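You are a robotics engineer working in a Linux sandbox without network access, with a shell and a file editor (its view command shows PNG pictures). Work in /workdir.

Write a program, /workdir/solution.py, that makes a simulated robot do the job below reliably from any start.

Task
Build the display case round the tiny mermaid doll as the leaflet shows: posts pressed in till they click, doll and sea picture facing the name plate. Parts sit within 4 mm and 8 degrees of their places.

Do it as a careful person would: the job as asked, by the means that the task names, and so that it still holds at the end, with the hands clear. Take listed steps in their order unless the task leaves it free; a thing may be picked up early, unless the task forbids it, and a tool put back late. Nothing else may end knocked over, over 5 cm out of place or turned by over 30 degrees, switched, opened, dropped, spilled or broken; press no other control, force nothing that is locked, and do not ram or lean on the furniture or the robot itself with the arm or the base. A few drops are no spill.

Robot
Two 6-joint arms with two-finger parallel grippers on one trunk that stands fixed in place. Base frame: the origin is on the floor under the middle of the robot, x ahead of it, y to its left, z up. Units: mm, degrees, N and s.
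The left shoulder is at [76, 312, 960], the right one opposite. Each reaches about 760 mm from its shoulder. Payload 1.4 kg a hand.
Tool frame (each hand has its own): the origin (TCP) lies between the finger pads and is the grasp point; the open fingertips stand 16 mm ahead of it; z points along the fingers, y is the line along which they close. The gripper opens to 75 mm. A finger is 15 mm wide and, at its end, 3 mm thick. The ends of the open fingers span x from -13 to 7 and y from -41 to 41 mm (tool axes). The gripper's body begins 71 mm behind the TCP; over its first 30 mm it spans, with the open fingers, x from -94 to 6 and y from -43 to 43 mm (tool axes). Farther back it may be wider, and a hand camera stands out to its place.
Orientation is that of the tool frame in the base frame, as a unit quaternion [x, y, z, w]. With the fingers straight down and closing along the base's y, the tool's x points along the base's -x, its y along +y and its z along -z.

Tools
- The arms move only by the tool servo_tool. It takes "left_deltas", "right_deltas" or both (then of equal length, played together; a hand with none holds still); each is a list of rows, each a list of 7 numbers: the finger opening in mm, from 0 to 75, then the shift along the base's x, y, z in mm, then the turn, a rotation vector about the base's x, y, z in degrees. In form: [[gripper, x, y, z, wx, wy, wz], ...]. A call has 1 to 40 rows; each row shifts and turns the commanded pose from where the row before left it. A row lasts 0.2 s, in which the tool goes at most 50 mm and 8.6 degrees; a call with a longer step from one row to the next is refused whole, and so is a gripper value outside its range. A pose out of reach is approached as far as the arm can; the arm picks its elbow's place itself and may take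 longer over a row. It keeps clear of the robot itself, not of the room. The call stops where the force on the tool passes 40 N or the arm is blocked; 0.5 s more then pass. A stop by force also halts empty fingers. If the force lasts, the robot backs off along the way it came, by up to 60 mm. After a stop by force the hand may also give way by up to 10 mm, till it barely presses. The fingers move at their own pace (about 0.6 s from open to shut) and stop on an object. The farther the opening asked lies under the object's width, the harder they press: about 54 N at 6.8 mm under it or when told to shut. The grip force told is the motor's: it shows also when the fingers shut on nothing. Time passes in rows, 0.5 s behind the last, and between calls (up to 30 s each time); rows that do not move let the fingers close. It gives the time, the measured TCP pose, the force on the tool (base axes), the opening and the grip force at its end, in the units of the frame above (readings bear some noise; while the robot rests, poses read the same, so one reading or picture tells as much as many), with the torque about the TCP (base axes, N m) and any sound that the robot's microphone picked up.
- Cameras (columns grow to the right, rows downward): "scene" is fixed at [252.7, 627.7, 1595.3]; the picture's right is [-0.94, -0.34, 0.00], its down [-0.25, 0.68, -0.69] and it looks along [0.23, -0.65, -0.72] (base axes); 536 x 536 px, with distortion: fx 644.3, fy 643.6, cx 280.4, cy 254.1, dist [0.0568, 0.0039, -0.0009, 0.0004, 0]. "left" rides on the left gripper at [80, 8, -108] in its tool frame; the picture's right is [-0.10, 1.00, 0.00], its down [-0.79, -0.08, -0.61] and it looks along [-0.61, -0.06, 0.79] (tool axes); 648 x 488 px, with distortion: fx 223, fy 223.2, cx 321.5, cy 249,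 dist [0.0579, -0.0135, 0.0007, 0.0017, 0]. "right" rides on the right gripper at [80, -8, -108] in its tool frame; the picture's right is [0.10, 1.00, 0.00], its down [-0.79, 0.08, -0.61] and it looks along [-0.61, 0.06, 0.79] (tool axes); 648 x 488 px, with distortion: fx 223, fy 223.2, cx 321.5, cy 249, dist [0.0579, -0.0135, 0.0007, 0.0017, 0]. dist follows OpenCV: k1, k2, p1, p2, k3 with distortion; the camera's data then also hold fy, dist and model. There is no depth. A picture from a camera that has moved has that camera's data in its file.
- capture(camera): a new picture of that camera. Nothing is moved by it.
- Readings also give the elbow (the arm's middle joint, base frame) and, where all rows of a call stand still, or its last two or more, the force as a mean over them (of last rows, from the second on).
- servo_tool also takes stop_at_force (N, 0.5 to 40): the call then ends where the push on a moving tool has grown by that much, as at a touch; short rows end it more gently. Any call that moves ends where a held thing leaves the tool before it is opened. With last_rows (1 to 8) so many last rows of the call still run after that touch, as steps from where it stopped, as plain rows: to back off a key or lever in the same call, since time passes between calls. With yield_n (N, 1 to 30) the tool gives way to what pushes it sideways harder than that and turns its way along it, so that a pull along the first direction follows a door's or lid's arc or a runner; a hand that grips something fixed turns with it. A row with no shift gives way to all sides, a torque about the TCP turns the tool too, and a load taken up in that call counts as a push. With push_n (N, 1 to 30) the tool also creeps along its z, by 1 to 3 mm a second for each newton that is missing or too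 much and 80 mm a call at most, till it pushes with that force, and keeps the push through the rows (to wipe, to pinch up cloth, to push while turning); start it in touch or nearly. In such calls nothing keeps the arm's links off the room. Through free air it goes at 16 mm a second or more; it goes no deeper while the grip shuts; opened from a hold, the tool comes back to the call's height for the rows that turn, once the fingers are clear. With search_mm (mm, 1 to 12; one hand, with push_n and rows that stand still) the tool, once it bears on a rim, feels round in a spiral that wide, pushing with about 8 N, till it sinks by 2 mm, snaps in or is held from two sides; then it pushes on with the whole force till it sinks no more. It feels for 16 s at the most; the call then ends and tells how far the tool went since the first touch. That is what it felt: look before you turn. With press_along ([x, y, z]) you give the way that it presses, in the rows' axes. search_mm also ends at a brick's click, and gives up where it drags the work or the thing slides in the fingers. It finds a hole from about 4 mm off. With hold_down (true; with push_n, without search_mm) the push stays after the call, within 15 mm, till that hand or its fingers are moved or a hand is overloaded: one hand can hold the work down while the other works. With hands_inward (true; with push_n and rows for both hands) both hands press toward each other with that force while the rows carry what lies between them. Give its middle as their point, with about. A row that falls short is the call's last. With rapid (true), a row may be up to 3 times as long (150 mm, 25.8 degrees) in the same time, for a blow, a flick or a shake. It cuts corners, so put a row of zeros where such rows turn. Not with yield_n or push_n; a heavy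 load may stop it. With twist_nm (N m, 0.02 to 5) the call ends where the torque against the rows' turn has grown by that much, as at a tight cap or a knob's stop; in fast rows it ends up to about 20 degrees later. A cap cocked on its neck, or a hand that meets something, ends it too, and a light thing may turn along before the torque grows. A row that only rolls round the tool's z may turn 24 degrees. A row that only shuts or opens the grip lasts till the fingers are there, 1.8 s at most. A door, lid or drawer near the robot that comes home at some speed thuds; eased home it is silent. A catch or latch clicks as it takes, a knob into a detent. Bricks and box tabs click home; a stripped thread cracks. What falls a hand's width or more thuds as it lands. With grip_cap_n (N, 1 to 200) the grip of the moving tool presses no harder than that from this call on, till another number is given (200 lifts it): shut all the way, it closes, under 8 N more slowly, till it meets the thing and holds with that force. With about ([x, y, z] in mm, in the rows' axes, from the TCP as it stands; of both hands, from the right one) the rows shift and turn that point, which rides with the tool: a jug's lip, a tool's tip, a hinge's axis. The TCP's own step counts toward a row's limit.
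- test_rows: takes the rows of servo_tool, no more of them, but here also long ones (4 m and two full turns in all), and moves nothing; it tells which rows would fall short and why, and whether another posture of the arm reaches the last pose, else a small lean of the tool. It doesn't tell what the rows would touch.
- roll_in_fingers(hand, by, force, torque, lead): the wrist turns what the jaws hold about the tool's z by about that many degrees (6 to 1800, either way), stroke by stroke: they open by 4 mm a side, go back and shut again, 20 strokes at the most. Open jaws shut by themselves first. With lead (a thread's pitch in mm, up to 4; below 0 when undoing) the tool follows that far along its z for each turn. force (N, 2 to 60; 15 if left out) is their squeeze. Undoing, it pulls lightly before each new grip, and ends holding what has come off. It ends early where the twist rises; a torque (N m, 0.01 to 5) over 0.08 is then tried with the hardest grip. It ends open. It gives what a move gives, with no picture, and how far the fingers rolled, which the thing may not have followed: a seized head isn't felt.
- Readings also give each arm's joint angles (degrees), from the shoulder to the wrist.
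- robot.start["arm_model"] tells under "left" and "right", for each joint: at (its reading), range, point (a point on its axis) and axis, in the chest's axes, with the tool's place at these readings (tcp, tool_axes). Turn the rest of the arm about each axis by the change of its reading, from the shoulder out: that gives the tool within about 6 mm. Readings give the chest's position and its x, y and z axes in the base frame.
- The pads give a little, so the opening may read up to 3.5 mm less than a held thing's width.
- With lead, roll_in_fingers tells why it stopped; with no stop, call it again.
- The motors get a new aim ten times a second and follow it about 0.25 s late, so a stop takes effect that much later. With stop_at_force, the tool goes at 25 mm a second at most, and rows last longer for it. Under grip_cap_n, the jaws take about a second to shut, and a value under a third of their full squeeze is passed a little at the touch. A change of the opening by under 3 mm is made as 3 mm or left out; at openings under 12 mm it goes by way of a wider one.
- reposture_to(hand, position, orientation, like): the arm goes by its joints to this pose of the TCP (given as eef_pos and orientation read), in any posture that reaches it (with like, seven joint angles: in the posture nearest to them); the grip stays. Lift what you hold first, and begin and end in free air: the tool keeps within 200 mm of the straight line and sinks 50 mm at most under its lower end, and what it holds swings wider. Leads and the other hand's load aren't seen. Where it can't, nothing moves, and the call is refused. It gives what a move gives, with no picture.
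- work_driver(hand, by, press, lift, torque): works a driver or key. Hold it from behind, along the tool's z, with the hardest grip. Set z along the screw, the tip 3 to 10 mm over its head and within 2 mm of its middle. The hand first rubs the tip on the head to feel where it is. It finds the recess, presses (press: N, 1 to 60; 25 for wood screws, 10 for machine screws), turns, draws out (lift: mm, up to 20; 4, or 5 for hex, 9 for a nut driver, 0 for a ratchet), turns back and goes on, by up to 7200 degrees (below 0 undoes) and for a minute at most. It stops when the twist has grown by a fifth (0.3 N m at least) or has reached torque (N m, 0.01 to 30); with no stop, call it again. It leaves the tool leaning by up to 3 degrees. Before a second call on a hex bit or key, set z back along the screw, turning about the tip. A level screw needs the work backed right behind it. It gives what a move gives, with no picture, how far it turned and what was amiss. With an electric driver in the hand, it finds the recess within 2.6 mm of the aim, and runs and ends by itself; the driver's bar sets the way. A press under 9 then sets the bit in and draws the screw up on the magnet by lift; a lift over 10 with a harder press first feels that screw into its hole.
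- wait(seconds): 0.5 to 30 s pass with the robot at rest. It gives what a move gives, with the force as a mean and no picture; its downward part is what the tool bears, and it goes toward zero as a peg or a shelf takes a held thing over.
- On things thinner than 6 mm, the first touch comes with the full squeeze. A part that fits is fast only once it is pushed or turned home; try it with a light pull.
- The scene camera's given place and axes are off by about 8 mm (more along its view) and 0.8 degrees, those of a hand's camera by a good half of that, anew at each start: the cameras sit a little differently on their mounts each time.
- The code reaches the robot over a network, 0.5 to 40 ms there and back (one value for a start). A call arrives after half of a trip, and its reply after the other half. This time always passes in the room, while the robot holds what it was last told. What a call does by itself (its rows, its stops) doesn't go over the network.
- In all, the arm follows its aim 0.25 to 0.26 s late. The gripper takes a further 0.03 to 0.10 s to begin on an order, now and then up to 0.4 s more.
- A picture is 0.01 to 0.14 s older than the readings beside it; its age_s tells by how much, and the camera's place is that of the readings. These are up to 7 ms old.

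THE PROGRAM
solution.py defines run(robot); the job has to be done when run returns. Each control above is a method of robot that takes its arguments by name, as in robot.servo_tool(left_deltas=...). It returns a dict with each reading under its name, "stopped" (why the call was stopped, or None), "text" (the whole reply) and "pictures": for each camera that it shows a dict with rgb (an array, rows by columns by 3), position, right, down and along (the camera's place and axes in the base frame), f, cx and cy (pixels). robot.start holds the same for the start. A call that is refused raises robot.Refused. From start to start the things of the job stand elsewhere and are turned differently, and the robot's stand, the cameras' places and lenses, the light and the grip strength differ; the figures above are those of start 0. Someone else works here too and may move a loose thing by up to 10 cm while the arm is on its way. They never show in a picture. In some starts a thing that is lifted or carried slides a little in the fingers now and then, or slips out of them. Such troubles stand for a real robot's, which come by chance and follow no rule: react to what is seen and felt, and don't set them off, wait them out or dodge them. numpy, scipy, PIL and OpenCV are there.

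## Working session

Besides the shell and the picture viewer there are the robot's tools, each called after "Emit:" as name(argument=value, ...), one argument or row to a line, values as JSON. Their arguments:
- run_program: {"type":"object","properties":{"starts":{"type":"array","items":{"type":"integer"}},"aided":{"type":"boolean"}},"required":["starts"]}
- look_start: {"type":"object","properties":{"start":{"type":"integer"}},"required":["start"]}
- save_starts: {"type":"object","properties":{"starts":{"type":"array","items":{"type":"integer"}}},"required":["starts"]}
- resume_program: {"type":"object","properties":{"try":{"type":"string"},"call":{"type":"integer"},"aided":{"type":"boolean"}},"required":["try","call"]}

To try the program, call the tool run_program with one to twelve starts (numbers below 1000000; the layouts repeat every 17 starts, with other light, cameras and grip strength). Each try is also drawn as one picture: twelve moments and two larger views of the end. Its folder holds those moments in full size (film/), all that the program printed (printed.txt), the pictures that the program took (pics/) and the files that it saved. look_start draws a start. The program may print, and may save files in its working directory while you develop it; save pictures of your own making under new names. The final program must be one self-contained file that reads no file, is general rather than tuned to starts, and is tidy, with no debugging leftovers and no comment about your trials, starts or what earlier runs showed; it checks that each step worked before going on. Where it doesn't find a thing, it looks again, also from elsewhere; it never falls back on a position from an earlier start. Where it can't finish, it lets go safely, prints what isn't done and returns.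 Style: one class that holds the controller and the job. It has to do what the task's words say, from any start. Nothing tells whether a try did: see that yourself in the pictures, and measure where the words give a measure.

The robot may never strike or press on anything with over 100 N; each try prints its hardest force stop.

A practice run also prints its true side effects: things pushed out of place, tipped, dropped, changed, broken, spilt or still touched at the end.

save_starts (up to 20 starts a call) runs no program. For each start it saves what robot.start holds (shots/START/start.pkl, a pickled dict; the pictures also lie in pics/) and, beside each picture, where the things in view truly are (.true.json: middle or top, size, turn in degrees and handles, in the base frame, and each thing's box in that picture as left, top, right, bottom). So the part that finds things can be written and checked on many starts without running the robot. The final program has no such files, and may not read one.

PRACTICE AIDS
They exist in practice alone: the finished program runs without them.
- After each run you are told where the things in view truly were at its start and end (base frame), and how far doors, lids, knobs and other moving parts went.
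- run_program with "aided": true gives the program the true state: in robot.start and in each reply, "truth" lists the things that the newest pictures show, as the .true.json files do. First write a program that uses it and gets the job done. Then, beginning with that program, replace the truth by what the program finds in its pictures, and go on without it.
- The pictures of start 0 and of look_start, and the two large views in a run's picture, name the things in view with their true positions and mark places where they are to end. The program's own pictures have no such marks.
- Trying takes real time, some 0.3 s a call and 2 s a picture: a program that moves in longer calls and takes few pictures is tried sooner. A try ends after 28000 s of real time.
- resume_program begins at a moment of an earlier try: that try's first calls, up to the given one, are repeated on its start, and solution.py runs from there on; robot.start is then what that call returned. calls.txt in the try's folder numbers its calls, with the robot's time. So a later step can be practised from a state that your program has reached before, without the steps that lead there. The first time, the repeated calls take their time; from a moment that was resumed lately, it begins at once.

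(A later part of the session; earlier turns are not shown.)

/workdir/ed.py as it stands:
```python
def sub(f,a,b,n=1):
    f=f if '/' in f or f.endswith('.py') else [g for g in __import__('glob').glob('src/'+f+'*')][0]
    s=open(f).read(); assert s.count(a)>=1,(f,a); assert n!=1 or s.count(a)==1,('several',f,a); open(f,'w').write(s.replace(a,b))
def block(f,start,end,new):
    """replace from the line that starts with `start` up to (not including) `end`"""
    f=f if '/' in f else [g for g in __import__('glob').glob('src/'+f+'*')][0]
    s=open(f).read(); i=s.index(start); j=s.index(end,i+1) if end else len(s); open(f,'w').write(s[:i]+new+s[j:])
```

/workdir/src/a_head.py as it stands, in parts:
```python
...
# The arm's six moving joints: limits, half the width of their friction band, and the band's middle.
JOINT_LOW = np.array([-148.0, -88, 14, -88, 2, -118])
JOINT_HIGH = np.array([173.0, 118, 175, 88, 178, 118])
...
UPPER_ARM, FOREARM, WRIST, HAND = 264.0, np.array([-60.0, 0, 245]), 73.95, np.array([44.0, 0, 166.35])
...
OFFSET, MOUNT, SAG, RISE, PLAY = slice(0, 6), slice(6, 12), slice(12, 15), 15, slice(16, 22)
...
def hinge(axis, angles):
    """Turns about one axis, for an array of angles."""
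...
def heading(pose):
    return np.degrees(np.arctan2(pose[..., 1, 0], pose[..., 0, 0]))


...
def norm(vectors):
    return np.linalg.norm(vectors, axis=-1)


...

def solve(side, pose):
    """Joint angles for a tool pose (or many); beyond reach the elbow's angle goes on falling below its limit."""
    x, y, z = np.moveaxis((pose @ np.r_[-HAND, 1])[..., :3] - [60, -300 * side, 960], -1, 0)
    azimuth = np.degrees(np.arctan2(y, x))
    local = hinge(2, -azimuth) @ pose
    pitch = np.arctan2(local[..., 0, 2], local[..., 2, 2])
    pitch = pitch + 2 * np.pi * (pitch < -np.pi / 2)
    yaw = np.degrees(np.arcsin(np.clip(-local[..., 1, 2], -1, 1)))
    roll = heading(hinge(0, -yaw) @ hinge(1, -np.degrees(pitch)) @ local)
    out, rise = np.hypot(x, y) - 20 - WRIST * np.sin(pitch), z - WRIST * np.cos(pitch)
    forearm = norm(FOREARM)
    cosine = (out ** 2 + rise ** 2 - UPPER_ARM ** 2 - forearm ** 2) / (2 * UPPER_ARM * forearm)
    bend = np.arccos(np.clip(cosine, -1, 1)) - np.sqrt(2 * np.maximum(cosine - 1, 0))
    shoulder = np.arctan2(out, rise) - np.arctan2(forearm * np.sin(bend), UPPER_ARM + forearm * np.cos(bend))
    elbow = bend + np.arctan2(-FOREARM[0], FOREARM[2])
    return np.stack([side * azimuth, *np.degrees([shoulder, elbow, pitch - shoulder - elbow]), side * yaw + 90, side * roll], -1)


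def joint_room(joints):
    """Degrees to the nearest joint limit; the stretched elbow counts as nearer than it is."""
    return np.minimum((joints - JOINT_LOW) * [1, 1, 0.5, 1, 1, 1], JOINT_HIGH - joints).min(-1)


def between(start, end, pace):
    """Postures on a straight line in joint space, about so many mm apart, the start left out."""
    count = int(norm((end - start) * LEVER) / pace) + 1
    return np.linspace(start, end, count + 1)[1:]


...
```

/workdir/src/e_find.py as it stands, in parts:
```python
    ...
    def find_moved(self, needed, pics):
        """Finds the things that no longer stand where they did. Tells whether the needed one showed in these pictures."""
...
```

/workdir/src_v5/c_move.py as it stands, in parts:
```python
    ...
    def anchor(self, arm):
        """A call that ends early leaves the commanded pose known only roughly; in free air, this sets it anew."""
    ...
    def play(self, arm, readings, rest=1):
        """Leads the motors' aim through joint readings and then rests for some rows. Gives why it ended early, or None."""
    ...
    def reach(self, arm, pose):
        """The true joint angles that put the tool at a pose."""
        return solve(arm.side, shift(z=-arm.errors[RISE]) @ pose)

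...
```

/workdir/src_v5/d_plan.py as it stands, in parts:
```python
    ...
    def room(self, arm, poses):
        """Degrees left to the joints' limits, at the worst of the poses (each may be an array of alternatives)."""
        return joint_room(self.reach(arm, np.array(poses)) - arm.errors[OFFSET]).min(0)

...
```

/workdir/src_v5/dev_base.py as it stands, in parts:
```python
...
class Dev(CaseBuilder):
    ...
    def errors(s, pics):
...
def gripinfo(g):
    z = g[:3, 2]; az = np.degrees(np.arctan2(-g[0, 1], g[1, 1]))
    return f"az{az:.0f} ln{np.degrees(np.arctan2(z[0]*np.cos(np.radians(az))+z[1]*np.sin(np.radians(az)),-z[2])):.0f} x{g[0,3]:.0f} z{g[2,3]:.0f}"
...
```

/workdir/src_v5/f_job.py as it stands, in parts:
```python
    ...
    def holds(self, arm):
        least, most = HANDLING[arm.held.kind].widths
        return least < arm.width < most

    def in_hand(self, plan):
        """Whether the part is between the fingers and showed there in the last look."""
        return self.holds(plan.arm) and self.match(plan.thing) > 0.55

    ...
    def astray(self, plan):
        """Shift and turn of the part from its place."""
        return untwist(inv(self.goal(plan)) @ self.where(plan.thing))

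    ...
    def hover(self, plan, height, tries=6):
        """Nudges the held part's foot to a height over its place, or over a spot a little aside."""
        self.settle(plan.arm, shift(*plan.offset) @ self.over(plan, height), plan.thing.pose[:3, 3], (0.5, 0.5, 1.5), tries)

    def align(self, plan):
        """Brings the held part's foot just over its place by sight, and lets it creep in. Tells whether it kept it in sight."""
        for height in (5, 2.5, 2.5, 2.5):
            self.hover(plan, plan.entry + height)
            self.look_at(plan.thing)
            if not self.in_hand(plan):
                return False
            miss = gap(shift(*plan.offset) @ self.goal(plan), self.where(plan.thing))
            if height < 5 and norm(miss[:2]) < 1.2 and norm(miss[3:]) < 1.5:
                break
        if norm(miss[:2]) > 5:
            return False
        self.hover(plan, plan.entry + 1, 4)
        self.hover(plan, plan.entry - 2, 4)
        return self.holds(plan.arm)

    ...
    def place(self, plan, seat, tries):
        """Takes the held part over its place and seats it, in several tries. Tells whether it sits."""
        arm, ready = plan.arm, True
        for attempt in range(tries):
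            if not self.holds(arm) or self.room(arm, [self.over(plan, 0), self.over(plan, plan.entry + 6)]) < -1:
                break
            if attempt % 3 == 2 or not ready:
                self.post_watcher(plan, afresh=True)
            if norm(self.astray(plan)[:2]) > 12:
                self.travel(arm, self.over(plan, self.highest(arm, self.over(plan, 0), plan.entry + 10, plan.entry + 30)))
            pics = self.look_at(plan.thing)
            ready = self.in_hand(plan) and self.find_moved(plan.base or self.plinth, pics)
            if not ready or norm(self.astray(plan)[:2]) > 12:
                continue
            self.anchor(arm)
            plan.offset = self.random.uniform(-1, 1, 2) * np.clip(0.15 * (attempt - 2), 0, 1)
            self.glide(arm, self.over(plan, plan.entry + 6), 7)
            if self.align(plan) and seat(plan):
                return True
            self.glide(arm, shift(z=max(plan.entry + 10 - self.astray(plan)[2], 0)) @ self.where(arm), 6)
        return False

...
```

Emit:
run_program(
  starts=[44,39],
  aided=true,
)

```text
start 44: the program ran to its end; ended at 181 s after 108 calls; force stops 0; side effects: none; picture: runs/029_start44/film.png
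truly, at the start (base frame, mm): case plinth middle [434.0, 11.0, 741.0], turned -99.0 degrees; sea backdrop middle [568.0, 171.0, 791.0], turned -96.0 degrees; clear pane middle [524.0, 176.0, 791.0], turned -96.0 degrees; clear pane middle [479.0, 181.0, 791.0], turned -96.0 degrees; clear pane middle [434.0, 186.0, 791.0], turned -96.0 degrees; tiny mermaid doll middle [353.0, -137.0, 778.0], turned -57.0 degrees; case lid middle [618.0, -99.0, 749.0], turned -98.0 degrees; grooved post middle [438.0, -103.0, 800.0], turned -99.0 degrees; grooved post middle [493.0, -112.0, 800.0], turned -99.0 degrees; grooved post middle [431.0, -147.0, 800.0], turned -99.0 degrees; grooved post middle [486.0, -156.0, 800.0], turned -99.0 degrees; post block middle [462.0, -129.0, 739.0], turned -99.0 degrees; photo printer middle [579.0, 487.0, 783.0], turned -9.0 degrees; closed laptop middle [550.0, 393.0, 738.0], turned -9.0 degrees; slotted block middle [501.0, 178.0, 740.0], turned -96.0 degrees
truly, at the end (base frame, mm): case plinth middle [434.0, 11.0, 741.0], turned -99.0 degrees; sea backdrop middle [568.0, 171.0, 791.0], turned -96.0 degrees; clear pane middle [524.0, 176.0, 791.0], turned -96.0 degrees; clear pane middle [479.0, 181.0, 791.0], turned -96.0 degrees; clear pane middle [434.0, 186.0, 791.0], turned -96.0 degrees; tiny mermaid doll middle [353.0, -137.0, 778.0], turned -57.0 degrees; case lid middle [618.0, -99.0, 749.0], turned -98.0 degrees; grooved post middle [438.0, -103.0, 800.0], turned -99.0 degrees; grooved post middle [493.0, -112.0, 800.0], turned -99.0 degrees; grooved post middle [431.0, -147.0, 800.0], turned -99.0 degrees; grooved post middle [486.0, -156.0, 800.0], turned -99.0 degrees; photo printer middle [579.0, 487.0, 783.0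], turned -9.0 degrees
left -65 35:85.9 45:85.5 52:85.9 58:85.4 64:85.6 70:85.2 80:85.2 100:85.3 110:85.7 116:85.2 122:85.5 128:85.2 140:84.5
left 20 140:84.5 128:85.2 122:85.4 116:85.7 110:85.9 100:86.3 80:85.6 70:85.9 64:85.6 58:85.8 52:85.2 45:85.0 35:85.8
right -65 35:85.8 45:84.9 52:85.2 58:85.5 64:84.9 70:85.5 80:85.3 100:85.5 110:85.6 116:85.1 122:84.9 128:85.5 140:85.6
right 20 140:86.0 128:86.3 122:85.7 116:85.8 110:85.9 100:85.5 80:85.7 70:85.8 64:85.4 58:85.8 52:85.9 45:85.6 35:85.2

start 39: the program ran to its end; ended at 182 s after 108 calls; force stops 0; side effects: none; picture: runs/029_start39/film.png
truly, at the start (base frame, mm): case plinth middle [434.0, 11.0, 741.0], turned -99.0 degrees; sea backdrop middle [539.0, 147.0, 791.0], turned -99.0 degrees; clear pane middle [494.0, 154.0, 791.0], turned -99.0 degrees; clear pane middle [450.0, 161.0, 791.0], turned -99.0 degrees; clear pane middle [406.0, 168.0, 791.0], turned -99.0 degrees; tiny mermaid doll middle [609.0, 84.0, 778.0], turned -170.0 degrees; case lid middle [612.0, -113.0, 749.0], turned -99.0 degrees; grooved post middle [440.0, -90.0, 800.0], turned -94.0 degrees; grooved post middle [496.0, -94.0, 800.0], turned -94.0 degrees; grooved post middle [437.0, -134.0, 800.0], turned -94.0 degrees; grooved post middle [493.0, -138.0, 800.0], turned -94.0 degrees; post block middle [466.0, -114.0, 739.0], turned -94.0 degrees; slotted block middle [472.0, 158.0, 740.0], turned -99.0 degrees; closed laptop middle [550.0, 393.0, 738.0], turned -9.0 degrees
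truly, at the end (base frame, mm): case plinth middle [434.0, 11.0, 741.0], turned -99.0 degrees; sea backdrop middle [539.0, 147.0, 791.0], turned -99.0 degrees; clear pane middle [494.0, 154.0, 791.0], turned -99.0 degrees; clear pane middle [450.0, 161.0, 791.0], turned -99.0 degrees; clear pane middle [406.0, 168.0, 791.0], turned -99.0 degrees; tiny mermaid doll middle [609.0, 84.0, 778.0], turned -170.0 degrees; case lid middle [612.0, -113.0, 749.0], turned -99.0 degrees; grooved post middle [440.0, -90.0, 800.0], turned -94.0 degrees; grooved post middle [496.0, -94.0, 800.0], turned -94.0 degrees; grooved post middle [437.0, -134.0, 800.0], turned -94.0 degrees; grooved post middle [493.0, -138.0, 800.0], turned -94.0 degrees
left -65 35:86.1 45:85.9 52:85.8 58:85.8 64:85.7 70:85.5 80:85.7 100:85.4 110:85.4 116:85.0 122:85.4 128:85.2 140:85.4
left 20 140:85.7 128:86.2 122:85.8 116:85.4 110:85.7 100:85.6 80:85.4 70:85.9 64:85.8 58:85.8 52:85.1 45:85.5 35:86.4
right -65 35:85.4 45:85.7 52:85.7 58:86.0 64:85.8 70:85.4 80:85.6 100:85.5 110:85.7 116:85.4 122:85.4 128:85.6 140:85.2
right 20 140:85.2 128:85.6 122:85.4 116:85.8 110:85.8 100:85.6 80:85.7 70:85.9 64:86.1 58:85.7 52:85.2 45:85.3 35:85.7
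```

```bash
cd /workdir && cat > src/dev_e5.py <<'E'

def run(robot):
    b = Dev(robot)
    arm = b.arms[0]
    b.play(b.arms[1], between(b.arms[1].joints, solve(1, b.arms[1].aside), 40), 0)
    for j1, j2, j3 in ((30, 30, 50), (30, 40, 40), (30, 50, 31), (0, 50, 31), (0, 30, 31), (0, 30, 22), (0, 45, 36)):
        q = np.array([j1, j2, j3, 64., 58, -62])
        b.play(arm, between(solve(arm.side, arm.aim), q, 40), 2)
        print(q)
        for j4 in (70, 76, 80, 84, 87, 80):
            q[3] = j4
            r = b.play(arm, between(solve(arm.side, arm.aim), q, 20), 4)
            print('  ', j4, (q - arm.joints).round(1), arm.force, r or '')
            b.anchor(arm)
E
./mk2.sh src/dev_base.py src/dev_e5.py
```

```text
(no output)
```

Emit:
run_program(
  starts=[44],
  aided=true,
)

```text
start 44: the program ran to its end; ended at 88 s after 50 calls; force stops 0; side effects: none; picture: runs/030_start44/film.png
truly, at the start (base frame, mm): case plinth middle [434.0, 11.0, 741.0], turned -99.0 degrees; sea backdrop middle [568.0, 171.0, 791.0], turned -96.0 degrees; clear pane middle [524.0, 176.0, 791.0], turned -96.0 degrees; clear pane middle [479.0, 181.0, 791.0], turned -96.0 degrees; clear pane middle [434.0, 186.0, 791.0], turned -96.0 degrees; tiny mermaid doll middle [353.0, -137.0, 778.0], turned -57.0 degrees; case lid middle [618.0, -99.0, 749.0], turned -98.0 degrees; grooved post middle [438.0, -103.0, 800.0], turned -99.0 degrees; grooved post middle [493.0, -112.0, 800.0], turned -99.0 degrees; grooved post middle [431.0, -147.0, 800.0], turned -99.0 degrees; grooved post middle [486.0, -156.0, 800.0], turned -99.0 degrees; post block middle [462.0, -129.0, 739.0], turned -99.0 degrees; photo printer middle [579.0, 487.0,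 783.0], turned -9.0 degrees; closed laptop middle [550.0, 393.0, 738.0], turned -9.0 degrees; slotted block middle [501.0, 178.0, 740.0], turned -96.0 degrees
truly, at the end (base frame, mm): case plinth middle [434.0, 11.0, 741.0], turned -99.0 degrees; sea backdrop middle [568.0, 171.0, 791.0], turned -96.0 degrees; clear pane middle [524.0, 176.0, 791.0], turned -96.0 degrees; clear pane middle [479.0, 181.0, 791.0], turned -96.0 degrees; clear pane middle [434.0, 186.0, 791.0], turned -96.0 degrees; tiny mermaid doll middle [353.0, -137.0, 778.0], turned -57.0 degrees; case lid middle [618.0, -99.0, 749.0], turned -98.0 degrees; grooved post middle [438.0, -103.0, 800.0], turned -99.0 degrees; grooved post middle [493.0, -112.0, 800.0], turned -99.0 degrees; grooved post middle [431.0, -147.0, 800.0], turned -99.0 degrees; grooved post middle [486.0, -156.0, 800.0], turned -99.0 degrees; slotted block middle [501.0, 178.0, 740.0], turned -96.0 degrees; closed laptop middle [550.0, 393.0, 738.0], turned -9.0 degrees; photo printer middle [579.0, 487.0, 783.0], turned -9.0 degrees; display case leaflet middle [851.0, -34.0, 863.0], turned -99.0 degrees
[-8.9  3.7 -6.5] 
   76 [-0.1  1.5 -1.7  1.2 -0.7 -0.6] [-8.7  3.5 -7.3] 
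   80 [-0.1  1.2 -1.2  1.1 -0.6 -0.6] [-8.6  3.1 -5.4] 
   84 [-0.2  0.7 -0.4  1.  -0.5 -0.6] [-10.4   4.1  -6.7] 
   87 [-0.2  0.5  0.   3.6 -0.5 -0.5] [-5.   1.3 -4.2] 
   80 [-0.1  0.5  0.  -0.9 -0.6 -0.4] [-2.5  1.2 -0.4] 
[ 30.  40.  40.  64.  58. -62.]
   70 [-0.1  0.5  0.6  0.8 -0.7 -0.4] [-2.2  0.7 -0.1] 
   76 [-0.1  0.4  0.7  1.  -0.6 -0.4] [ 3.8 -2.   2.3] 
   80 [-0.2  0.3  0.9  0.6 -0.5 -0.4] [-0.7  0.6  2.1] 
   84 [-0.2  0.2  0.9  2.9 -0.5 -0.4] [ 3.4 -1.7  1.2] 
   87 [-0.1  0.2  0.3  5.5 -0.4 -0.4] [ 0.5 -1.2 -0.4] 
   80 [-0.2  0.2  1.3 -0.5 -0.5 -0.4] [-10.7   5.1  -7. ] 
[ 30.  50.  31.  64.  58. -62.]
   70 [ 0.  -1.9  1.  -1.  -0.6 -0.3] [10.6 -5.7  2.5] 
   76 [-0.1 -1.1  1.2 -0.3 -0.5 -0.3] [-0.5 -0.7 -1.7] 
   80 [-0.1 -1.2  0.5  2.8 -0.5 -0.4] [-1.7 -0.2 -2.2] 
   84 [-0.1  0.3  0.6  6.3 -0.4 -0.4] [-6.2  2.4 -4.5] 
   87 [-0.1 -0.1  0.1  8.7 -0.4 -0.4] [ 0.6 -1.  -2.1] 
   80 [-0.1 -0.4 -1.5  2.1 -0.5 -0.4] [-0.5 -1.3 -2. ] 
[  0.  50.  31.  64.  58. -62.]
   70 [ 0.2 -1.8  1.1  0.6 -0.4  0.3] [11.4  0.8  3.2] 
   76 [ 0.2 -1.5  0.4 -0.2 -0.4  0.3] [-2.5 -0.1 -4. ] 
   80 [ 0.2 -1.2 -0.2  1.5 -0.4  0.3] [11.7  1.1  3.2] 
   84 [ 0.2 -0.6  1.6  5.7 -0.5  0.3] [4.2 0.2 0.7] 
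   87 [ 0.2 -0.4  0.4  8.8 -0.5  0.4] [-8.6 -2.2 -8.4] 
   80 [ 0.1 -0.1  1.2  2.6 -0.4  0.3] [-9.5 -1.4 -4.5] 
[  0.  30.  31.  64.  58. -62.]
   70 [ 0.1 -1.  -0.3  0.8 -0.3  0.1] [ 0.1  0.1 -2.1] 
   76 [ 0.2 -0.7 -0.8  1.4 -0.3  0.1] [ 3.7 -0.4  0.5] 
   80 [ 0.3 -0.7  0.1  1.4 -0.3  0.1] [ 5.9 -0.4  4.9] 
   84 [ 0.1 -0.5  1.   2.3 -0.4  0.1] [-7.9  0.  -8.2] 
   87 [ 0.2 -0.9  0.1  4.7 -0.4  0.2] [ 1.8  0.1 -2.9] 
   80 [ 0.1 -1.1 -0.1 -0.4 -0.3  0.1] [8.8 0.1 6.2] 
[  0.  30.  22.  64.  58. -62.]
   70 [ 0.1  0.3 -2.5  2.2 -0.3  0.1] [-1.7  0.5 -4.5] 
   76 [ 0.1  0.7 -0.7  1.1 -0.3  0.1] [-3.7  0.2 -4.6] 
   80 [ 0.1  0.2  1.   0.5 -0.3  0.1] [-2.7  0.6 -2.6] 
   84 [ 0.1 -0.1 -0.6  3.1 -0.3  0. ] [ 2.9 -0.5  2.1] 
   87 [ 0.1 -0.2 -1.6  5.6 -0.3  0. ] [6.4 1.1 2.4] 
   80 [ 0.1 -0.7  3.  -0.2 -0.3  0. ] [-3.8  0.8 -2.7] 
[  0.  45.  36.  64.  58. -62.]
   70 [ 0.   0.6  0.6  1.  -0.4  0. ] [1.8 0.1 2. ] 
   76 [ 0.1  0.6  0.6  0.4 -0.4  0. ] [-5.8  0.7 -2.1] 
   80 [ 0.1  0.3  0.   1.2 -0.4  0. ] [5.8 0.6 3.8] 
   84 [ 0.1  0.5 -0.5  3.6 -0.4  0. ] [-10.4  -0.3  -6.8] 
   87 [ 0.1  0.1 -1.6  5.9 -0.4  0. ] [-2.  -1.4 -3. ] 
   80 [ 0.1  0.4 -1.  -0.2 -0.4  0. ] [-8.9 -0.7 -4.2]
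```

```bash
cd /workdir && cat t13.py && (time python3 t13.py 0 1 2 3 4 5 6 7 8 > /tmp/p0a.txt 2>&1 & python3 t13.py 9 10 11 12 13 14 15 16 > /tmp/p0b.txt 2>&1; wait); cat /tmp/p0a.txt /tmp/p0b.txt | cut -c1-220 | head -40
```

```text
from lib import *
class B(CaseBuilder):
    def slide_rack(s,pose):
        rack=s.kit['rack']; handle=s.contents(rack)[0]; plan=s.choose([handle],None,pose@handle.pose,sliding=True)
        d=(inv(s.plinth.pose)@pose)[:2,3]-(inv(s.plinth.pose)@rack.pose)[:2,3]
        s.note+=f" slide{d.round()}y{heading(inv(s.plinth.pose)@pose):.0f}{plan.arm.name[0]+gripinfo(plan.grip)+' c%.0f w%.0f'%(plan.clear,plan.worth) if plan else 'NOPLAN'}"
        if plan: s.rack_home=inv(pose)@rack.pose@s.rack_home; rack.pose=pose
        return bool(plan)
    def bring(s,plan):
        s.note+=f" {plan.thing.kind[:2]}:{plan.arm.name[0]}{plan.worth:.0f}"+(gripinfo(plan.grip)+f" c{plan.clear:.0f}")*(plan.thing.kind=="backdrop")
        s.put(plan.thing,plan.base,plan.goal,np.zeros(6)); return True
for st in map(int,sys.argv[1:]):
    b=offline(st,B); b.note=''
    for a in b.arms: a.errors[OFFSET][3]=float(os.environ.get('J4',0))
    t=time.time()
    try:
        for step in STEPS: b.do_step(*step)
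    except RuntimeError as e: b.note+=' !! '+str(e)
    print(st,b.note,f'{time.time()-t:.0f}s',flush=True)
0  po:l-5 po:r-3 slide[ -0. -30.]y6laz-0 ln35 x-32 z45 c12 w-5 ba:l-10az-0 ln45 x0 z105 c15 do:r-4 po:r-4 po:r-4 pa:l-3 pa:l-4 slide[ 0. 30.]y2laz-0 ln35 x-32 z45 c12 w-5 pa:l-4 li:r-5 4s
1  po:l-4 po:l-4 slide[ -0. -75.]y6laz180 ln20 x-32 z57 c12 w-7 ba:l-10az-0 ln45 x8 z98 c16 do:l-3 po:r-5 po:r-3 pa:l-3 pa:l-3 slide[ 0. 75.]y-11laz180 ln10 x-32 z57 c12 w-7 pa:l-5 li:r-6 4s
2  po:l-3 po:l-2 ba:l-3az-0 ln30 x0 z98 c20 do:l-3 po:l-4 po:l-3 pa:l-3 pa:l-3 pa:l-3 li:l-3 1s
3  po:r-4 po:r-3 slide[  0. -90.]y-4laz-0 ln35 x-32 z45 c12 w-5 ba:r-8az180 ln35 x8 z105 c14 do:r-5 po:r-3 po:r-2 pa:l-4 pa:r-4 slide[ 0. 90.]y-4laz-0 ln35 x-32 z45 c12 w-5 pa:l-4 li:r-4 7s
4  po:l-8 po:l-4 slide[   0. -105.]y6laz-0 ln25 x32 z57 c12 w-6 ba:l-11az-0 ln45 x8 z98 c16 do:l-3 po:r-5 po:r-3 pa:l-3 pa:l-3 slide[  0. 105.]y-4laz-0 ln25 x32 z57 c12 w-7 pa:l-6 li:r-5 5s
5  po:r-5 po:r-3 ba:l-12az-0 ln45 x0 z105 c13 do:l-6 po:r-4 po:r-3 pa:l-3 pa:l-5 pa:l-4 li:r-5 3s
6  po:l-3 po:l-3 ba:l-17az-0 ln25 x0 z75 c12 do:l-3 po:l-4 po:l-3 pa:l-3 pa:l-4 pa:l-5 li:l-5 2s
7  po:l-3 po:l-3 slide[  0. -30.]y9laz-0 ln25 x32 z57 c12 w-6 ba:l-8az-0 ln30 x0 z91 c17 do:l-3 po:l-4 po:r-3 pa:l-3 pa:l-3 slide[ 0. 30.]y9laz-0 ln25 x32 z57 c12 w-6 pa:l-4 li:l-5 1s
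8  po:l-4 po:l-4 slide[  0. -90.]y6laz-0 ln25 x32 z57 c12 w-6 ba:l-11az-0 ln45 x8 z98 c16 do:l-4 po:r-5 po:r-3 pa:l-3 pa:l-3 slide[ 0. 90.]y6laz-0 ln25 x32 z57 c12 w-6 pa:l-4 li:r-5 2s
9  po:l-2 po:l-2 ba:l-3az-0 ln30 x0 z98 c20 do:l-5 po:l-4 po:l-3 pa:l-2 pa:l-3 pa:l-3 li:l-3 1s
10  po:r-5 po:r-3 slide[  5. -45.]y6laz-0 ln35 x-32 z45 c12 w-5 ba:l-9az-0 ln45 x8 z98 c15 do:r-4 po:r-4 po:r-3 pa:l-3 pa:l-4 slide[-5. 45.]y3laz-0 ln35 x-32 z45 c12 w-5 pa:l-4 li:r-5 4s
11  po:l-3 po:l-3 slide[  0. -60.]y6laz-0 ln30 x32 z69 c12 w-6 ba:l-8az-0 ln30 x0 z91 c17 do:l-3 po:l-4 po:r-3 pa:l-3 pa:l-3 slide[-0. 60.]y5laz-0 ln30 x32 z69 c12 w-6 pa:l-4 li:l-5 1s
12  po:r-5 po:r-3 slide[  0. -75.]y6laz-0 ln25 x32 z57 c12 w-6 ba:l-9az-0 ln45 x8 z98 c16 do:r-4 po:r-4 po:r-3 pa:l-3 pa:l-4 slide[ 0. 75.]y-7laz-0 ln25 x32 z57 c12 w-6 pa:l-5 li:r-5 5s
13  po:r-4 po:r-2 slide[  6. -29.]y6laz-0 ln35 x-32 z45 c12 w-4 ba:l-13az-0 ln55 x8 z105 c13 do:r-3 po:r-3 po:r-2 pa:l-4 pa:l-6 slide[-6. 29.]y2laz-0 ln35 x-32 z45 c12 w-4 pa:l-4 li:r-4 7s
14  po:l-4 po:l-4 slide[  6. -29.]y6laz-0 ln25 x32 z57 c12 w-6 ba:l-11az-0 ln45 x8 z98 c16 do:l-3 po:r-5 po:r-3 pa:l-3 pa:l-3 slide[-6. 29.]y2laz-0 ln25 x32 z57 c12 w-6 pa:l-5 li:r-5 2s
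15  po:l-4 po:r-4 slide[  0. -60.]y7laz-0 ln25 x32 z57 c12 w-6 ba:l-13az-0 ln45 x8 z98 c16 do:l-4 po:r-5 po:r-3 pa:l-3 pa:l-4 slide[ 0. 60.]y7laz-0 ln25 x32 z57 c12 w-6 pa:l-5 li:r-5 4s
16  po:l-2 po:l-2 ba:l-3az-0 ln30 x0 z98 c20 do:l-3 po:l-3 po:l-2 pa:l-2 pa:l-3 pa:l-3 li:l-3 1s
real	0m30.837s
user	0m31.566s
sys	0m0.074s
```

```bash
cd /workdir && python3 - <<'E'
from ed import *
sub('a_head','JOINT_LOW = np.array([-148.0, -88, 14, -88, 2, -118])','JOINT_LOW = np.array([-148.0, -88, 21, -88, 2, -118])')
block('a_head','def solve(side, pose):','def between(','''def solve(side, pose):
    """Joint angles for a tool pose (or many). Beyond reach only the elbow goes on, to below its limit."""
    x, y, z = np.moveaxis((pose @ np.r_[-HAND, 1])[..., :3] - [60, -300 * side, 960], -1, 0)
    azimuth = np.degrees(np.arctan2(y, x))
    local = hinge(2, -azimuth) @ pose
    pitch = np.arctan2(local[..., 0, 2], local[..., 2, 2])
    pitch = pitch + 2 * np.pi * (pitch < -np.pi / 2)
    yaw = np.degrees(np.arcsin(np.clip(-local[..., 1, 2], -1, 1)))
    roll = heading(hinge(0, -yaw) @ hinge(1, -np.degrees(pitch)) @ local)
    out, rise = np.hypot(x, y) - 20 - WRIST * np.sin(pitch), z - WRIST * np.cos(pitch)
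    forearm, straight = norm(FOREARM), np.arctan2(-FOREARM[0], FOREARM[2])
    cosine = (out ** 2 + rise ** 2 - UPPER_ARM ** 2 - forearm ** 2) / (2 * UPPER_ARM * forearm)
    elbow = straight + np.arccos(np.clip(cosine, -1, 1)) - np.sqrt(2 * np.maximum(cosine - 1, 0))
    bend = np.maximum(elbow, np.radians(JOINT_LOW[2])) - straight
    shoulder = np.arctan2(out, rise) - np.arctan2(forearm * np.sin(bend), UPPER_ARM + forearm * np.cos(bend))
    pitches = np.degrees([shoulder, elbow, pitch - shoulder - straight - bend])
    return np.stack([side * azimuth, *pitches, side * yaw + 90, side * roll], -1)


def joint_room(joints):
    """Degrees to the nearest joint limit; the stretched elbow, where the arm moves unevenly, counts as nearer than it is."""
    return np.minimum((joints - JOINT_LOW) * [1, 1, 0.4, 1, 1, 1], JOINT_HIGH - joints).min(-1)


''')
sub('d_plan','''        return joint_room(self.reach(arm, np.array(poses)) - arm.errors[OFFSET]).min(0)''','''        postures = self.reach(arm, np.array(poses))
        return joint_room(np.r_[postures, postures - arm.errors[OFFSET]]).min(0)''')
sub('f_job','''        self.hover(plan, plan.entry - 2, 4)
        return self.holds(plan.arm)''','''        self.hover(plan, plan.entry - 2, 4)
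        return self.holds(plan.arm) and norm(self.astray(plan)[:2]) < 6''')
sub('t13.py','''(gripinfo(plan.grip)+f" c{plan.clear:.0f}")*(plan.thing.kind=="backdrop")''','''(gripinfo(plan.grip)+f" c{plan.clear:.0f} {np.round(plan.rooms)}")*(plan.thing.kind=="backdrop" or plan.worth<-7)''')
E
cat > p17.sh <<'E'
#!/bin/bash
python3 t13.py 0 1 2 3 4 5 6 7 8 > /tmp/p0a.txt 2>&1 & python3 t13.py 9 10 11 12 13 14 15 16 > /tmp/p0b.txt 2>&1; wait; cat /tmp/p0a.txt /tmp/p0b.txt | sed 's/az-0/az0/g; s/\[ */[/g; s/  */ /g' | cut -c1-260
E
chmod +x p17.sh; ./p17.sh; J4=5 ./p17.sh | grep -o '^[0-9]* \|ba:[^]]*\]\|!!.*\|NOPLAN' | tr '\n' ' '
```

```text
Traceback (most recent call last):
 File "/workdir/t13.py", line 17, in <module>
 for step in STEPS: b.do_step(*step)
 ~~~~~~~~~^^^^^^^
 File "<string>", line 1794, in do_step
 File "/workdir/t13.py", line 10, in bring
 s.note+=f" {plan.thing.kind[:2]}:{plan.arm.name[0]}{plan.worth:.0f}"+(gripinfo(plan.grip)+f" c{plan.clear:.0f} {np.round(plan.rooms)}")*(plan.thing.kind=="backdrop" or plan.worth<-7)
 ~~~~~~~~~~~~~~~~~~~~~~~~~~~~~~~~~~~~~~~~~~~~~~~~~~~~~~~~~~~~~~~~~~^^~~~~~~~~~~~~~~~~~~~~~~~~~~~~~~~~~~~~~~~~~~~~~
TypeError: can't multiply sequence by non-int of type 'numpy.bool'
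Traceback (most recent call last):
 File "/workdir/t13.py", line 17, in <module>
 for step in STEPS: b.do_step(*step)
 ~~~~~~~~~^^^^^^^
 File "<string>", line 1794, in do_step
 File "/workdir/t13.py", line 10, in bring
 s.note+=f" {plan.thing.kind[:2]}:{plan.arm.name[0]}{plan.worth:.0f}"+(gripinfo(plan.grip)+f" c{plan.clear:.0f} {np.round(plan.rooms)}")*(plan.thing.kind=="backdrop" or plan.worth<-7)
 ~~~~~~~~~~~~~~~~~~~~~~~~~~~~~~~~~~~~~~~~~~~~~~~~~~~~~~~~~~~~~~~~~~^^~~~~~~~~~~~~~~~~~~~~~~~~~~~~~~~~~~~~~~~~~~~~~
TypeError: can't multiply sequence by non-int of type 'numpy.bool'
                            
```

```bash
cd /workdir && sed -i 's/\*(plan.thing.kind=="backdrop" or plan.worth<-7)/*bool(plan.thing.kind=="backdrop" or plan.worth<-8)/' t13.py; ./p17.sh; J4=5 ./p17.sh | grep -o '^[0-9]* \|ba:[^]]*\]\|!!.*\|NOPLAN' | tr '\n' ' '
```

```text
0 po:l-6 po:r-5 slide[-0. -60.]y6laz0 ln35 x-32 z45 c12 w-5 ba:l-12az0 ln55 x8 z105 c13 [21. 12.] do:r-5 po:r-6 po:r-5 pa:l-4 pa:l-5 slide[0. 60.]y2laz0 ln35 x-32 z45 c12 w-5 pa:l-4 li:r-6 7s
1 po:l-5 po:l-6 slide[-0. -75.]y6laz180 ln20 x-32 z57 c12 w-7 ba:l-10az0 ln45 x8 z98 c16 [20. 12.] do:l-4 po:r-6 po:r-5 pa:l-4 pa:l-4 slide[0. 75.]y-11laz180 ln10 x-32 z57 c12 w-8 pa:l-5 li:r-7 5s
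2 po:l-3 po:l-3 ba:l-4az0 ln30 x0 z98 c20 [27. 28.] do:l-3 po:l-5 po:l-4 pa:l-3 pa:l-4 pa:l-3 li:l-4 1s
3 po:r-5 po:r-4 slide[0. -120.]y-4laz0 ln35 x-32 z45 c12 w-5 ba:r-8az180 ln35 x0 z98 c17 [13. 16.] do:r-5 po:r-4 po:r-3 pa:l-5 pa:r-6 slide[0. 120.]y-4laz0 ln35 x-32 z45 c12 w-5 pa:l-6 li:r-5 10s
4 po:l-9az90 ln45 x0 z108 c8 [33. 36.] po:l-5 slide[0. -105.]y6laz0 ln25 x32 z57 c12 w-6 ba:l-11az0 ln45 x8 z98 c16 [15. 12.] do:l-4 po:r-6 po:r-4 pa:l-4 pa:l-4 slide[0. 105.]y-4laz0 ln25 x32 z57 c12 w-7 pa:l-6 li:r-7 4s
5 po:l-7 po:r-4 slide[0. -30.]y6laz0 ln35 x-32 z45 c12 w-5 ba:l-12az0 ln55 x8 z105 c13 [21. 12.] do:l-7 po:r-5 po:r-4 pa:l-4 pa:l-5 slide[0. 30.]y-0laz0 ln35 x-32 z45 c12 w-5 pa:l-4 li:r-6 6s
6 po:l-4 po:l-4 ba:l-17az0 ln25 x0 z75 c12 [7. 7.] do:l-4 po:l-6 po:l-4 pa:l-4 pa:l-4 pa:l-5 li:l-7 2s
7 po:l-4 po:l-4 slide[0. -30.]y9laz0 ln25 x32 z57 c12 w-6 ba:l-8az0 ln30 x0 z91 c17 [15. 13.] do:l-3 po:l-5 po:r-4 pa:l-3 pa:l-4 slide[0. 30.]y9laz0 ln25 x32 z57 c12 w-6 pa:l-4 li:l-6 1s
8 po:l-5 po:l-6 slide[0. -90.]y6laz0 ln25 x32 z57 c12 w-6 ba:l-11az0 ln45 x8 z98 c16 [14. 12.] do:l-4 po:r-6 po:r-5 pa:l-4 pa:l-4 slide[0. 90.]y6laz0 ln25 x32 z57 c12 w-6 pa:l-4 li:r-7 2s
9 po:l-3 po:l-3 ba:l-3az0 ln30 x0 z98 c20 [36. 28.] do:l-6 po:l-5 po:l-4 pa:l-3 pa:l-3 pa:l-3 li:l-4 1s
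10 po:l-7 po:r-4 slide[6. -60.]y6laz0 ln35 x-32 z45 c12 w-5 ba:l-12az0 ln55 x8 z105 c13 [20. 12.] do:r-5 po:r-5 po:r-4 pa:l-4 pa:l-5 slide[-6. 60.]y3laz0 ln35 x-32 z45 c12 w-5 pa:l-4 li:r-6 6s
11 po:l-4 po:l-4 slide[0. -60.]y6laz0 ln30 x32 z69 c12 w-6 ba:l-8az0 ln30 x0 z91 c17 [15. 13.] do:l-4 po:l-5 po:r-4 pa:l-3 pa:l-4 slide[-0. 60.]y5laz0 ln30 x32 z69 c12 w-6 pa:l-4 li:l-6 2s
12 po:l-7 po:r-4 slide[0. -75.]y6laz0 ln25 x32 z57 c12 w-6 ba:l-13az0 ln50 x8 z98 c12 [19. 10.] do:r-5 po:r-5 po:r-4 pa:l-4 pa:l-6 slide[0. 75.]y-7laz0 ln25 x32 z57 c12 w-6 pa:l-5 li:r-6 8s
13 po:r-5 po:r-4 slide[6. -29.]y6laz0 ln35 x-32 z45 c12 w-4 ba:l-15az0 ln60 x8 z105 c10 [22. 10.] do:r-4 po:r-4 po:r-3 pa:l-5 pa:l-8az0 ln45 x0 z105 c15 [26. 14.] slide[-6. 29.]y2laz0 ln35 x-32 z45 c12 w-4 pa:l-5 li:r-5 9s
14 po:l-5 po:l-6 slide[6. -29.]y6laz0 ln25 x32 z57 c12 w-6 ba:l-11az0 ln45 x8 z98 c16 [15. 12.] do:l-4 po:r-6 po:r-5 pa:l-4 pa:l-4 slide[-6. 29.]y2laz0 ln25 x32 z57 c12 w-6 pa:l-5 li:r-7 2s
15 po:l-5 po:l-6 slide[0. -60.]y7laz0 ln25 x32 z57 c12 w-6 ba:l-13az0 ln45 x8 z98 c16 [14. 8.] do:l-5 po:r-6 po:r-5 pa:l-4 pa:l-4 slide[0. 60.]y7laz0 ln25 x32 z57 c12 w-6 pa:l-5 li:r-7 3s
16 po:l-3 po:l-3 ba:l-3az0 ln30 x0 z98 c20 [31. 28.] do:l-4 po:l-4 po:l-3 pa:l-3 pa:l-3 pa:l-3 li:l-4 1s
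0  ba:l-12az0 ln55 x8 z105 c13 [21. 12.] 1  ba:l-10az0 ln45 x8 z98 c16 [20. 12.] 2  ba:l-4az0 ln30 x0 z98 c20 [27. 28.] 3  ba:r-8az180 ln35 x0 z98 c17 [13. 16.] 4  ba:l-11az0 ln45 x8 z98 c16 [15. 12.] 5  ba:l-12az0 ln55 x8 z105 c13 [21. 12.] 6  ba:l-17az0 ln25 x0 z75 c12 [7. 7.] 7  ba:l-8az0 ln30 x0 z91 c17 [15. 13.] 8  ba:l-11az0 ln45 x8 z98 c16 [14. 12.] 9  ba:l-3az0 ln30 x0 z98 c20 [36. 28.] 10  ba:l-12az0 ln55 x8 z105 c13 [20. 12.] 11  ba:l-8az0 ln30 x0 z91 c17 [15. 13.] 12  ba:l-13az0 ln50 x8 z98 c12 [19. 10.] 13  ba:l-15az0 ln60 x8 z105 c10 [22. 10.] 14  ba:l-11az0 ln45 x8 z98 c16 [15. 12.] 15  ba:l-13az0 ln45 x8 z98 c16 [14. 8.] 16  ba:l-3az0 ln30 x0 z98 c20 [31. 28.] 
```

```bash
cd /workdir; for s in 35 40; do awk '/===== left back post/,/===== right back/' runs/028_start$s/log.txt | grep -v '^route\|^viewpoint\|^   #' | sed 's/pane[0-9]:[0-9]* //g' | cut -c1-220 | head -32; done
```

```text
===== left back post 87.9
choose((post 0,post 1,post 2,post 3),plinth,[-50.  50.  11.]y0) -> [post 3 left az180 ln30 x0 z108 rooms [21. 37.] clear 15 worth -4.2] cpu0 
  track l15 plinth:90 doll:57 lid:83 block:79 post0:73 post2:71 post3:85 
  track r16  
search((pic15,pic16),block,[467.9 -74.1 730. ]y79,125) -> ([467.  -74.6 730. ]y79,0.70) cpu1 
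  track l15 block:76 post0:74 post2:72 post3:84 
  track r16  
try_out(block,[467.  -74.6 730. ]y79,(pic15,pic16),0.86) -> False cpu0 
find_moved(block,(pic15,pic16)) -> True cpu1 
  track l17 plinth:91 doll:73 lid:99 block:79 post0:77 post2:91 post3:89 
  track l18 plinth:93 doll:71 lid:99 block:78 post0:75 post2:90 post3:50 
  track r19  
pick() -> True cpu2 astray [ 27.6 162.9  -4.5  -0.   -0.4 -89.5]
  track l20 plinth:100 doll:75 lid:90 block:78 post0:72 post1:96 post2:88 post3:90 
  track r21  
lift() -> True cpu0 astray [ 32.6 160.3  66.9   0.2  -1.7 -89.4]
  track l22 plinth:75 lid:90 rack:82 block:89 post0:71 post1:87 post2:66 post3:92 backdrop:48 
  track r23  
search((pic22,pic23),plinth,[445.5  66.1 730. ]y-101,125) -> ([446.1  66.6 730. ]y-101,0.60) cpu1 
  track l22 plinth:90 
  track r23  
try_out(plinth,[446.1  66.6 730. ]y-101,(pic22,pic23),0.85) -> True cpu0 
find_moved(plinth,(pic22,pic23)) -> True cpu1 
  track l24 plinth:82 lid:93 rack:86 block:90 post0:81 post1:89 post2:56 post3:91 backdrop:62  OFF post 3[ 4.  0. -3.]y0t1
  track r25   OFF post 3[ 4.  0. -3.]y0t1
  track l26 plinth:83 lid:89 rack:88 block:93 post0:78 post1:89 post2:59 post3:92 backdrop:57  OFF post 3[ 4.  0. -3.]y0t0
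  track r27   OFF post 3[ 4.  0. -3.]y0t0
align() -> True cpu1 astray [-0.   0.3 10.   0.  -0.2  0.2]
seat_post() -> False cpu0 astray [ 2.  -0.3  7.8 -0.1 -0.5  0.1]
  track l28 plinth:91 lid:94 rack:88 block:93 post0:82 post1:87 post2:61 post3:82 backdrop:60  OFF post 3[ 3.  0. -4.]y0t0
  track r29   OFF post 3[ 3.  0. -4.]y0t0
find_moved(plinth,(pic28,pic29)) -> True cpu0 
===== left back post 81.9
choose((post 0,post 1,post 2,post 3),plinth,[-50.  50.  11.]y0) -> [post 2 left az-0 ln25 x0 z108 rooms [26. 39.] clear 17 worth -3.1] cpu0 
  track l15 doll:67 lid:100 block:51 post0:85 post1:74 post2:72 post3:65  OFF doll[-8.  3.  0.]y1t0 lid[-7. -3.  1.]y-1t0 block[-7.  0. -0.]y-1t0 post 0[-7.  1. -1.]y-1t0 post 1[-6.  0. -1.]y-2t0 post 2[-8.  1. -1.]y-2t0
  track r16   OFF doll[-8.  3.  0.]y1t0 lid[-7. -3.  1.]y-1t0 block[-7.  0. -0.]y-1t0 post 0[-7.  1. -1.]y-1t0 post 1[-6.  0. -1.]y-2t0 post 2[-8.  1. -1.]y-2t0 post 3[-7.  0. -1.]y-3t0
search((pic15,pic16),block,[470.2  14.7 730. ]y-99,125) -> ([470.8  13.6 730. ]y-98,0.67) cpu1 
  track l15 block:50 post0:86 post1:71 post2:72 post3:64  OFF doll[-8.  3.  0.]y1t0 lid[-7. -3.  1.]y-1t0 block[-7.  0. -0.]y-1t0 post 0[-7.  0. -1.]y-0t0 post 1[-6.  0. -1.]y-1t0 post 2[-7.  0. -1.]y-2t0 post 3[-7.  0. 
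  track r16   OFF doll[-8.  3.  0.]y1t0 lid[-7. -3.  1.]y-1t0 block[-7.  0. -0.]y-1t0 post 0[-7.  0. -1.]y-0t0 post 1[-6.  0. -1.]y-1t0 post 2[-7.  0. -1.]y-2t0 post 3[-7.  0. -1.]y-2t0
try_out(block,[470.8  13.6 730. ]y-98,(pic15,pic16),0.82) -> False cpu0 
find_moved(block,(pic15,pic16)) -> True cpu1 
  track l17 doll:62 lid:100 block:76 post0:94 post1:82 post3:70  OFF doll[-8.  3.  0.]y0t0 lid[-7. -4.  1.]y-1t0 block[-7.  0. -0.]y-1t0 post 0[-7.  1. -1.]y-1t0 post 1[-6.  0. -1.]y-2t0 post 3[-7.  0. -1.]y-2t0
  track l18 doll:63 lid:100 block:78 post0:91 post1:79 post3:86  OFF doll[-8.  3.  0.]y0t0 lid[-7. -4.  1.]y-1t0 block[-7.  0. -0.]y-1t0 post 0[-7.  0. -1.]y-0t0 post 1[-6.  0. -1.]y-2t0 post 3[-7.  0. -1.]y-2t0
  track r19   OFF doll[-8.  3.  0.]y0t0 lid[-7. -4.  1.]y-1t0 block[-7.  0. -0.]y-1t0 post 0[-7.  0. -1.]y-0t0 post 1[-6.  0. -1.]y-2t0 post 3[-7.  0. -1.]y-2t0
pick() -> True cpu2 astray [ -36.  -206.2   -4.5   -0.1    0.   -91.8]
  track l20 doll:76 lid:100 block:38 post0:87 post1:87 post2:87 post3:61  OFF doll[-8.  3.  0.]y0t0 lid[-7. -4.  1.]y-1t0 block[-7.  0. -0.]y-1t0 post 0[-7.  0. -1.]y-0t0 post 1[-7.  0. -1.]y-2t0 post 2[-8. -0. -1.]y-2t1
  track r21   OFF doll[-8.  3.  0.]y0t0 lid[-7. -4.  1.]y-1t0 block[-7.  0. -0.]y-1t0 post 0[-7.  0. -1.]y-0t0 post 1[-7.  0. -1.]y-2t0 post 2[-8. -0. -1.]y-2t1 post 3[-7. -0. -1.]y-2t0
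lift() -> True cpu0 astray [ -34.8 -208.7  113.5   -0.6   -0.9  -91.8]
  track l22 plinth:89 lid:88 rack:73 block:75 post0:83 post1:82 post2:93 post3:91 backdrop:71 LOOSE:all 
  track r23  
find_moved(plinth,(pic22,pic23)) -> True cpu0 
  track l24 plinth:86 lid:91 rack:70 block:81 post0:81 post1:85 post2:84 post3:90 backdrop:72  OFF post 2[ 3. -0. -2.]y-1t1
  track r25   OFF post 2[ 4. -0. -1.]y-1t1
  track l26 plinth:87 lid:90 rack:72 block:73 post0:84 post1:85 post2:79 post3:90 backdrop:75  OFF post 2[ 3. -0. -3.]y-0t0
  track r27   OFF post 2[ 3. -0. -3.]y-0t0
  track l28 plinth:85 lid:92 rack:72 block:81 post0:82 post1:86 post2:72 post3:92 backdrop:73  OFF post 2[ 3. -0. -3.]y0t0
  track r29   OFF post 2[ 3. -0. -3.]y0t0
align() -> True cpu1 astray [-0.3  0.2  9.   0.1  0.3  0. ]
seat_post() -> False cpu0 astray [-1.4 -0.2  7.9  0.   0.5 -0. ]
  track l30 plinth:85 lid:93 rack:72 block:78 post0:84 post1:86 post2:81 post3:92 backdrop:73  OFF post 2[ 4. -1. -4.]y-0t1
  track r31   OFF post 2[ 4. -1. -4.]y-0t1
find_moved(plinth,(pic30,pic31)) -> True cpu0 
  track l32 plinth:86 lid:92 rack:68 block:79 post0:83 post1:83 post2:84 post3:89 backdrop:74  OFF post 2[ 4. -0. -4.]y-0t0
  track r33   OFF post 2[ 4. -0. -4.]y-0t0
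```

```bash
cd /workdir && for s in 35 40; do awk '/===== left back post/,/track l15/' runs/028_start$s/log.txt | cut -c1-260 ; done; grep -c "^  track [lr][0-9]*  \( OFF.*\)\?$" runs/02[78]*/log.txt
```

```text
===== left back post 87.9
choose((post 0,post 1,post 2,post 3),plinth,[-50.  50.  11.]y0) -> [post 3 left az180 ln30 x0 z108 rooms [21. 37.] clear 15 worth -4.2] cpu0 
viewpoint(right,<(4, 3)>,<dict>,((<(6, 141, 3)>,<(141,)>)),[ 0.19  0.98 -0.  ],post 3) -> (0,None) cpu0 
route(right,[-47.88  -2.51  95.89  66.65  89.02  -2.7 ]) -> <(14, 6)> cpu0 
   #31 t=101.4 r n=28 p=[ 259.8 -518.8 1030.9] lag=[-3.  -2.1  9.  -1.1 -0.5 -1.5] F=[ 1.   2.  -4.8] w=74.9
route(left,[ 37.47  50.08  51.46  63.98  63.43 -60.01]) -> <(12, 6)> cpu0 
   #32 t=106.2 l n=21 p=[443.  -43.6 907.9] lag=[-2.7 -3.5 -5.5 -0.2  1.  -0.9] F=[-11.4   7.1  -1.3] w=33.8
  track l15 plinth:90 doll:57 lid:83 block:79 post0:73 post2:71 post3:85 
===== left back post 81.9
choose((post 0,post 1,post 2,post 3),plinth,[-50.  50.  11.]y0) -> [post 2 left az-0 ln25 x0 z108 rooms [26. 39.] clear 17 worth -3.1] cpu0 
viewpoint(right,<(4, 3)>,<dict>,((<(7, 141, 3)>,<(141,)>)),[ 0.12  0.99 -0.  ],post 2) -> (0,None) cpu0 
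route(right,[-47.88  -2.51  95.85  66.68  89.02  -2.7 ]) -> <(16, 6)> cpu0 
   #28 t=95.9 r n=31 p=[ 257.7 -516.4 1023.4] lag=[-3.9 -0.9  8.9 -1.1 -0.4 -1. ] F=[ 0.6  0.5 -3.3] w=75.0
route(left,[ 35.46  44.12  60.89  63.28  67.77 -61.23]) -> <(12, 6)> cpu0 
   #29 t=101.3 l n=24 p=[439.5  -2.6 909.1] lag=[-1.7 -2.2 -6.2 -0.2  0.8 -0.7] F=[-10.2   6.2  -2.3] w=33.8
  track l15 doll:67 lid:100 block:51 post0:85 post1:74 post2:72 post3:65  OFF doll[-8.  3.  0.]y1t0 lid[-7. -3.  1.]y-1t0 block[-7.  0. -0.]y-1t0 post 0[-7.  1. -1.]y-1t0 post 1[-6.  0. -1.]y-2t0 post 2[-8.  1. -1.]y-2t0 post 3[-7.  0. -1.]y-3t0
runs/027_start28/log.txt:18
runs/027_start32/log.txt:10
runs/027_start39/log.txt:1
runs/027_start40/log.txt:1
runs/027_start41/log.txt:7
runs/027_start42/log.txt:11
runs/028_start28/log.txt:7
runs/028_start35/log.txt:11
runs/028_start40/log.txt:11
runs/028_start43/log.txt:8
runs/028_start44/log.txt:8
runs/028_start45/log.txt:7
```

```bash
cd /workdir && python3 - <<'E'
from ed import *
sub('f_job','''            ready = self.in_hand(plan) and self.find_moved(plan.base or self.plinth, pics)
''','''            watched = attempt or plan.thing.tally[:, 0].all()
            ready = self.in_hand(plan) and self.find_moved(plan.base or self.plinth, pics) and watched
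''')
E
./mk2.sh src/dev_base.py
```

```text
(no output)
```

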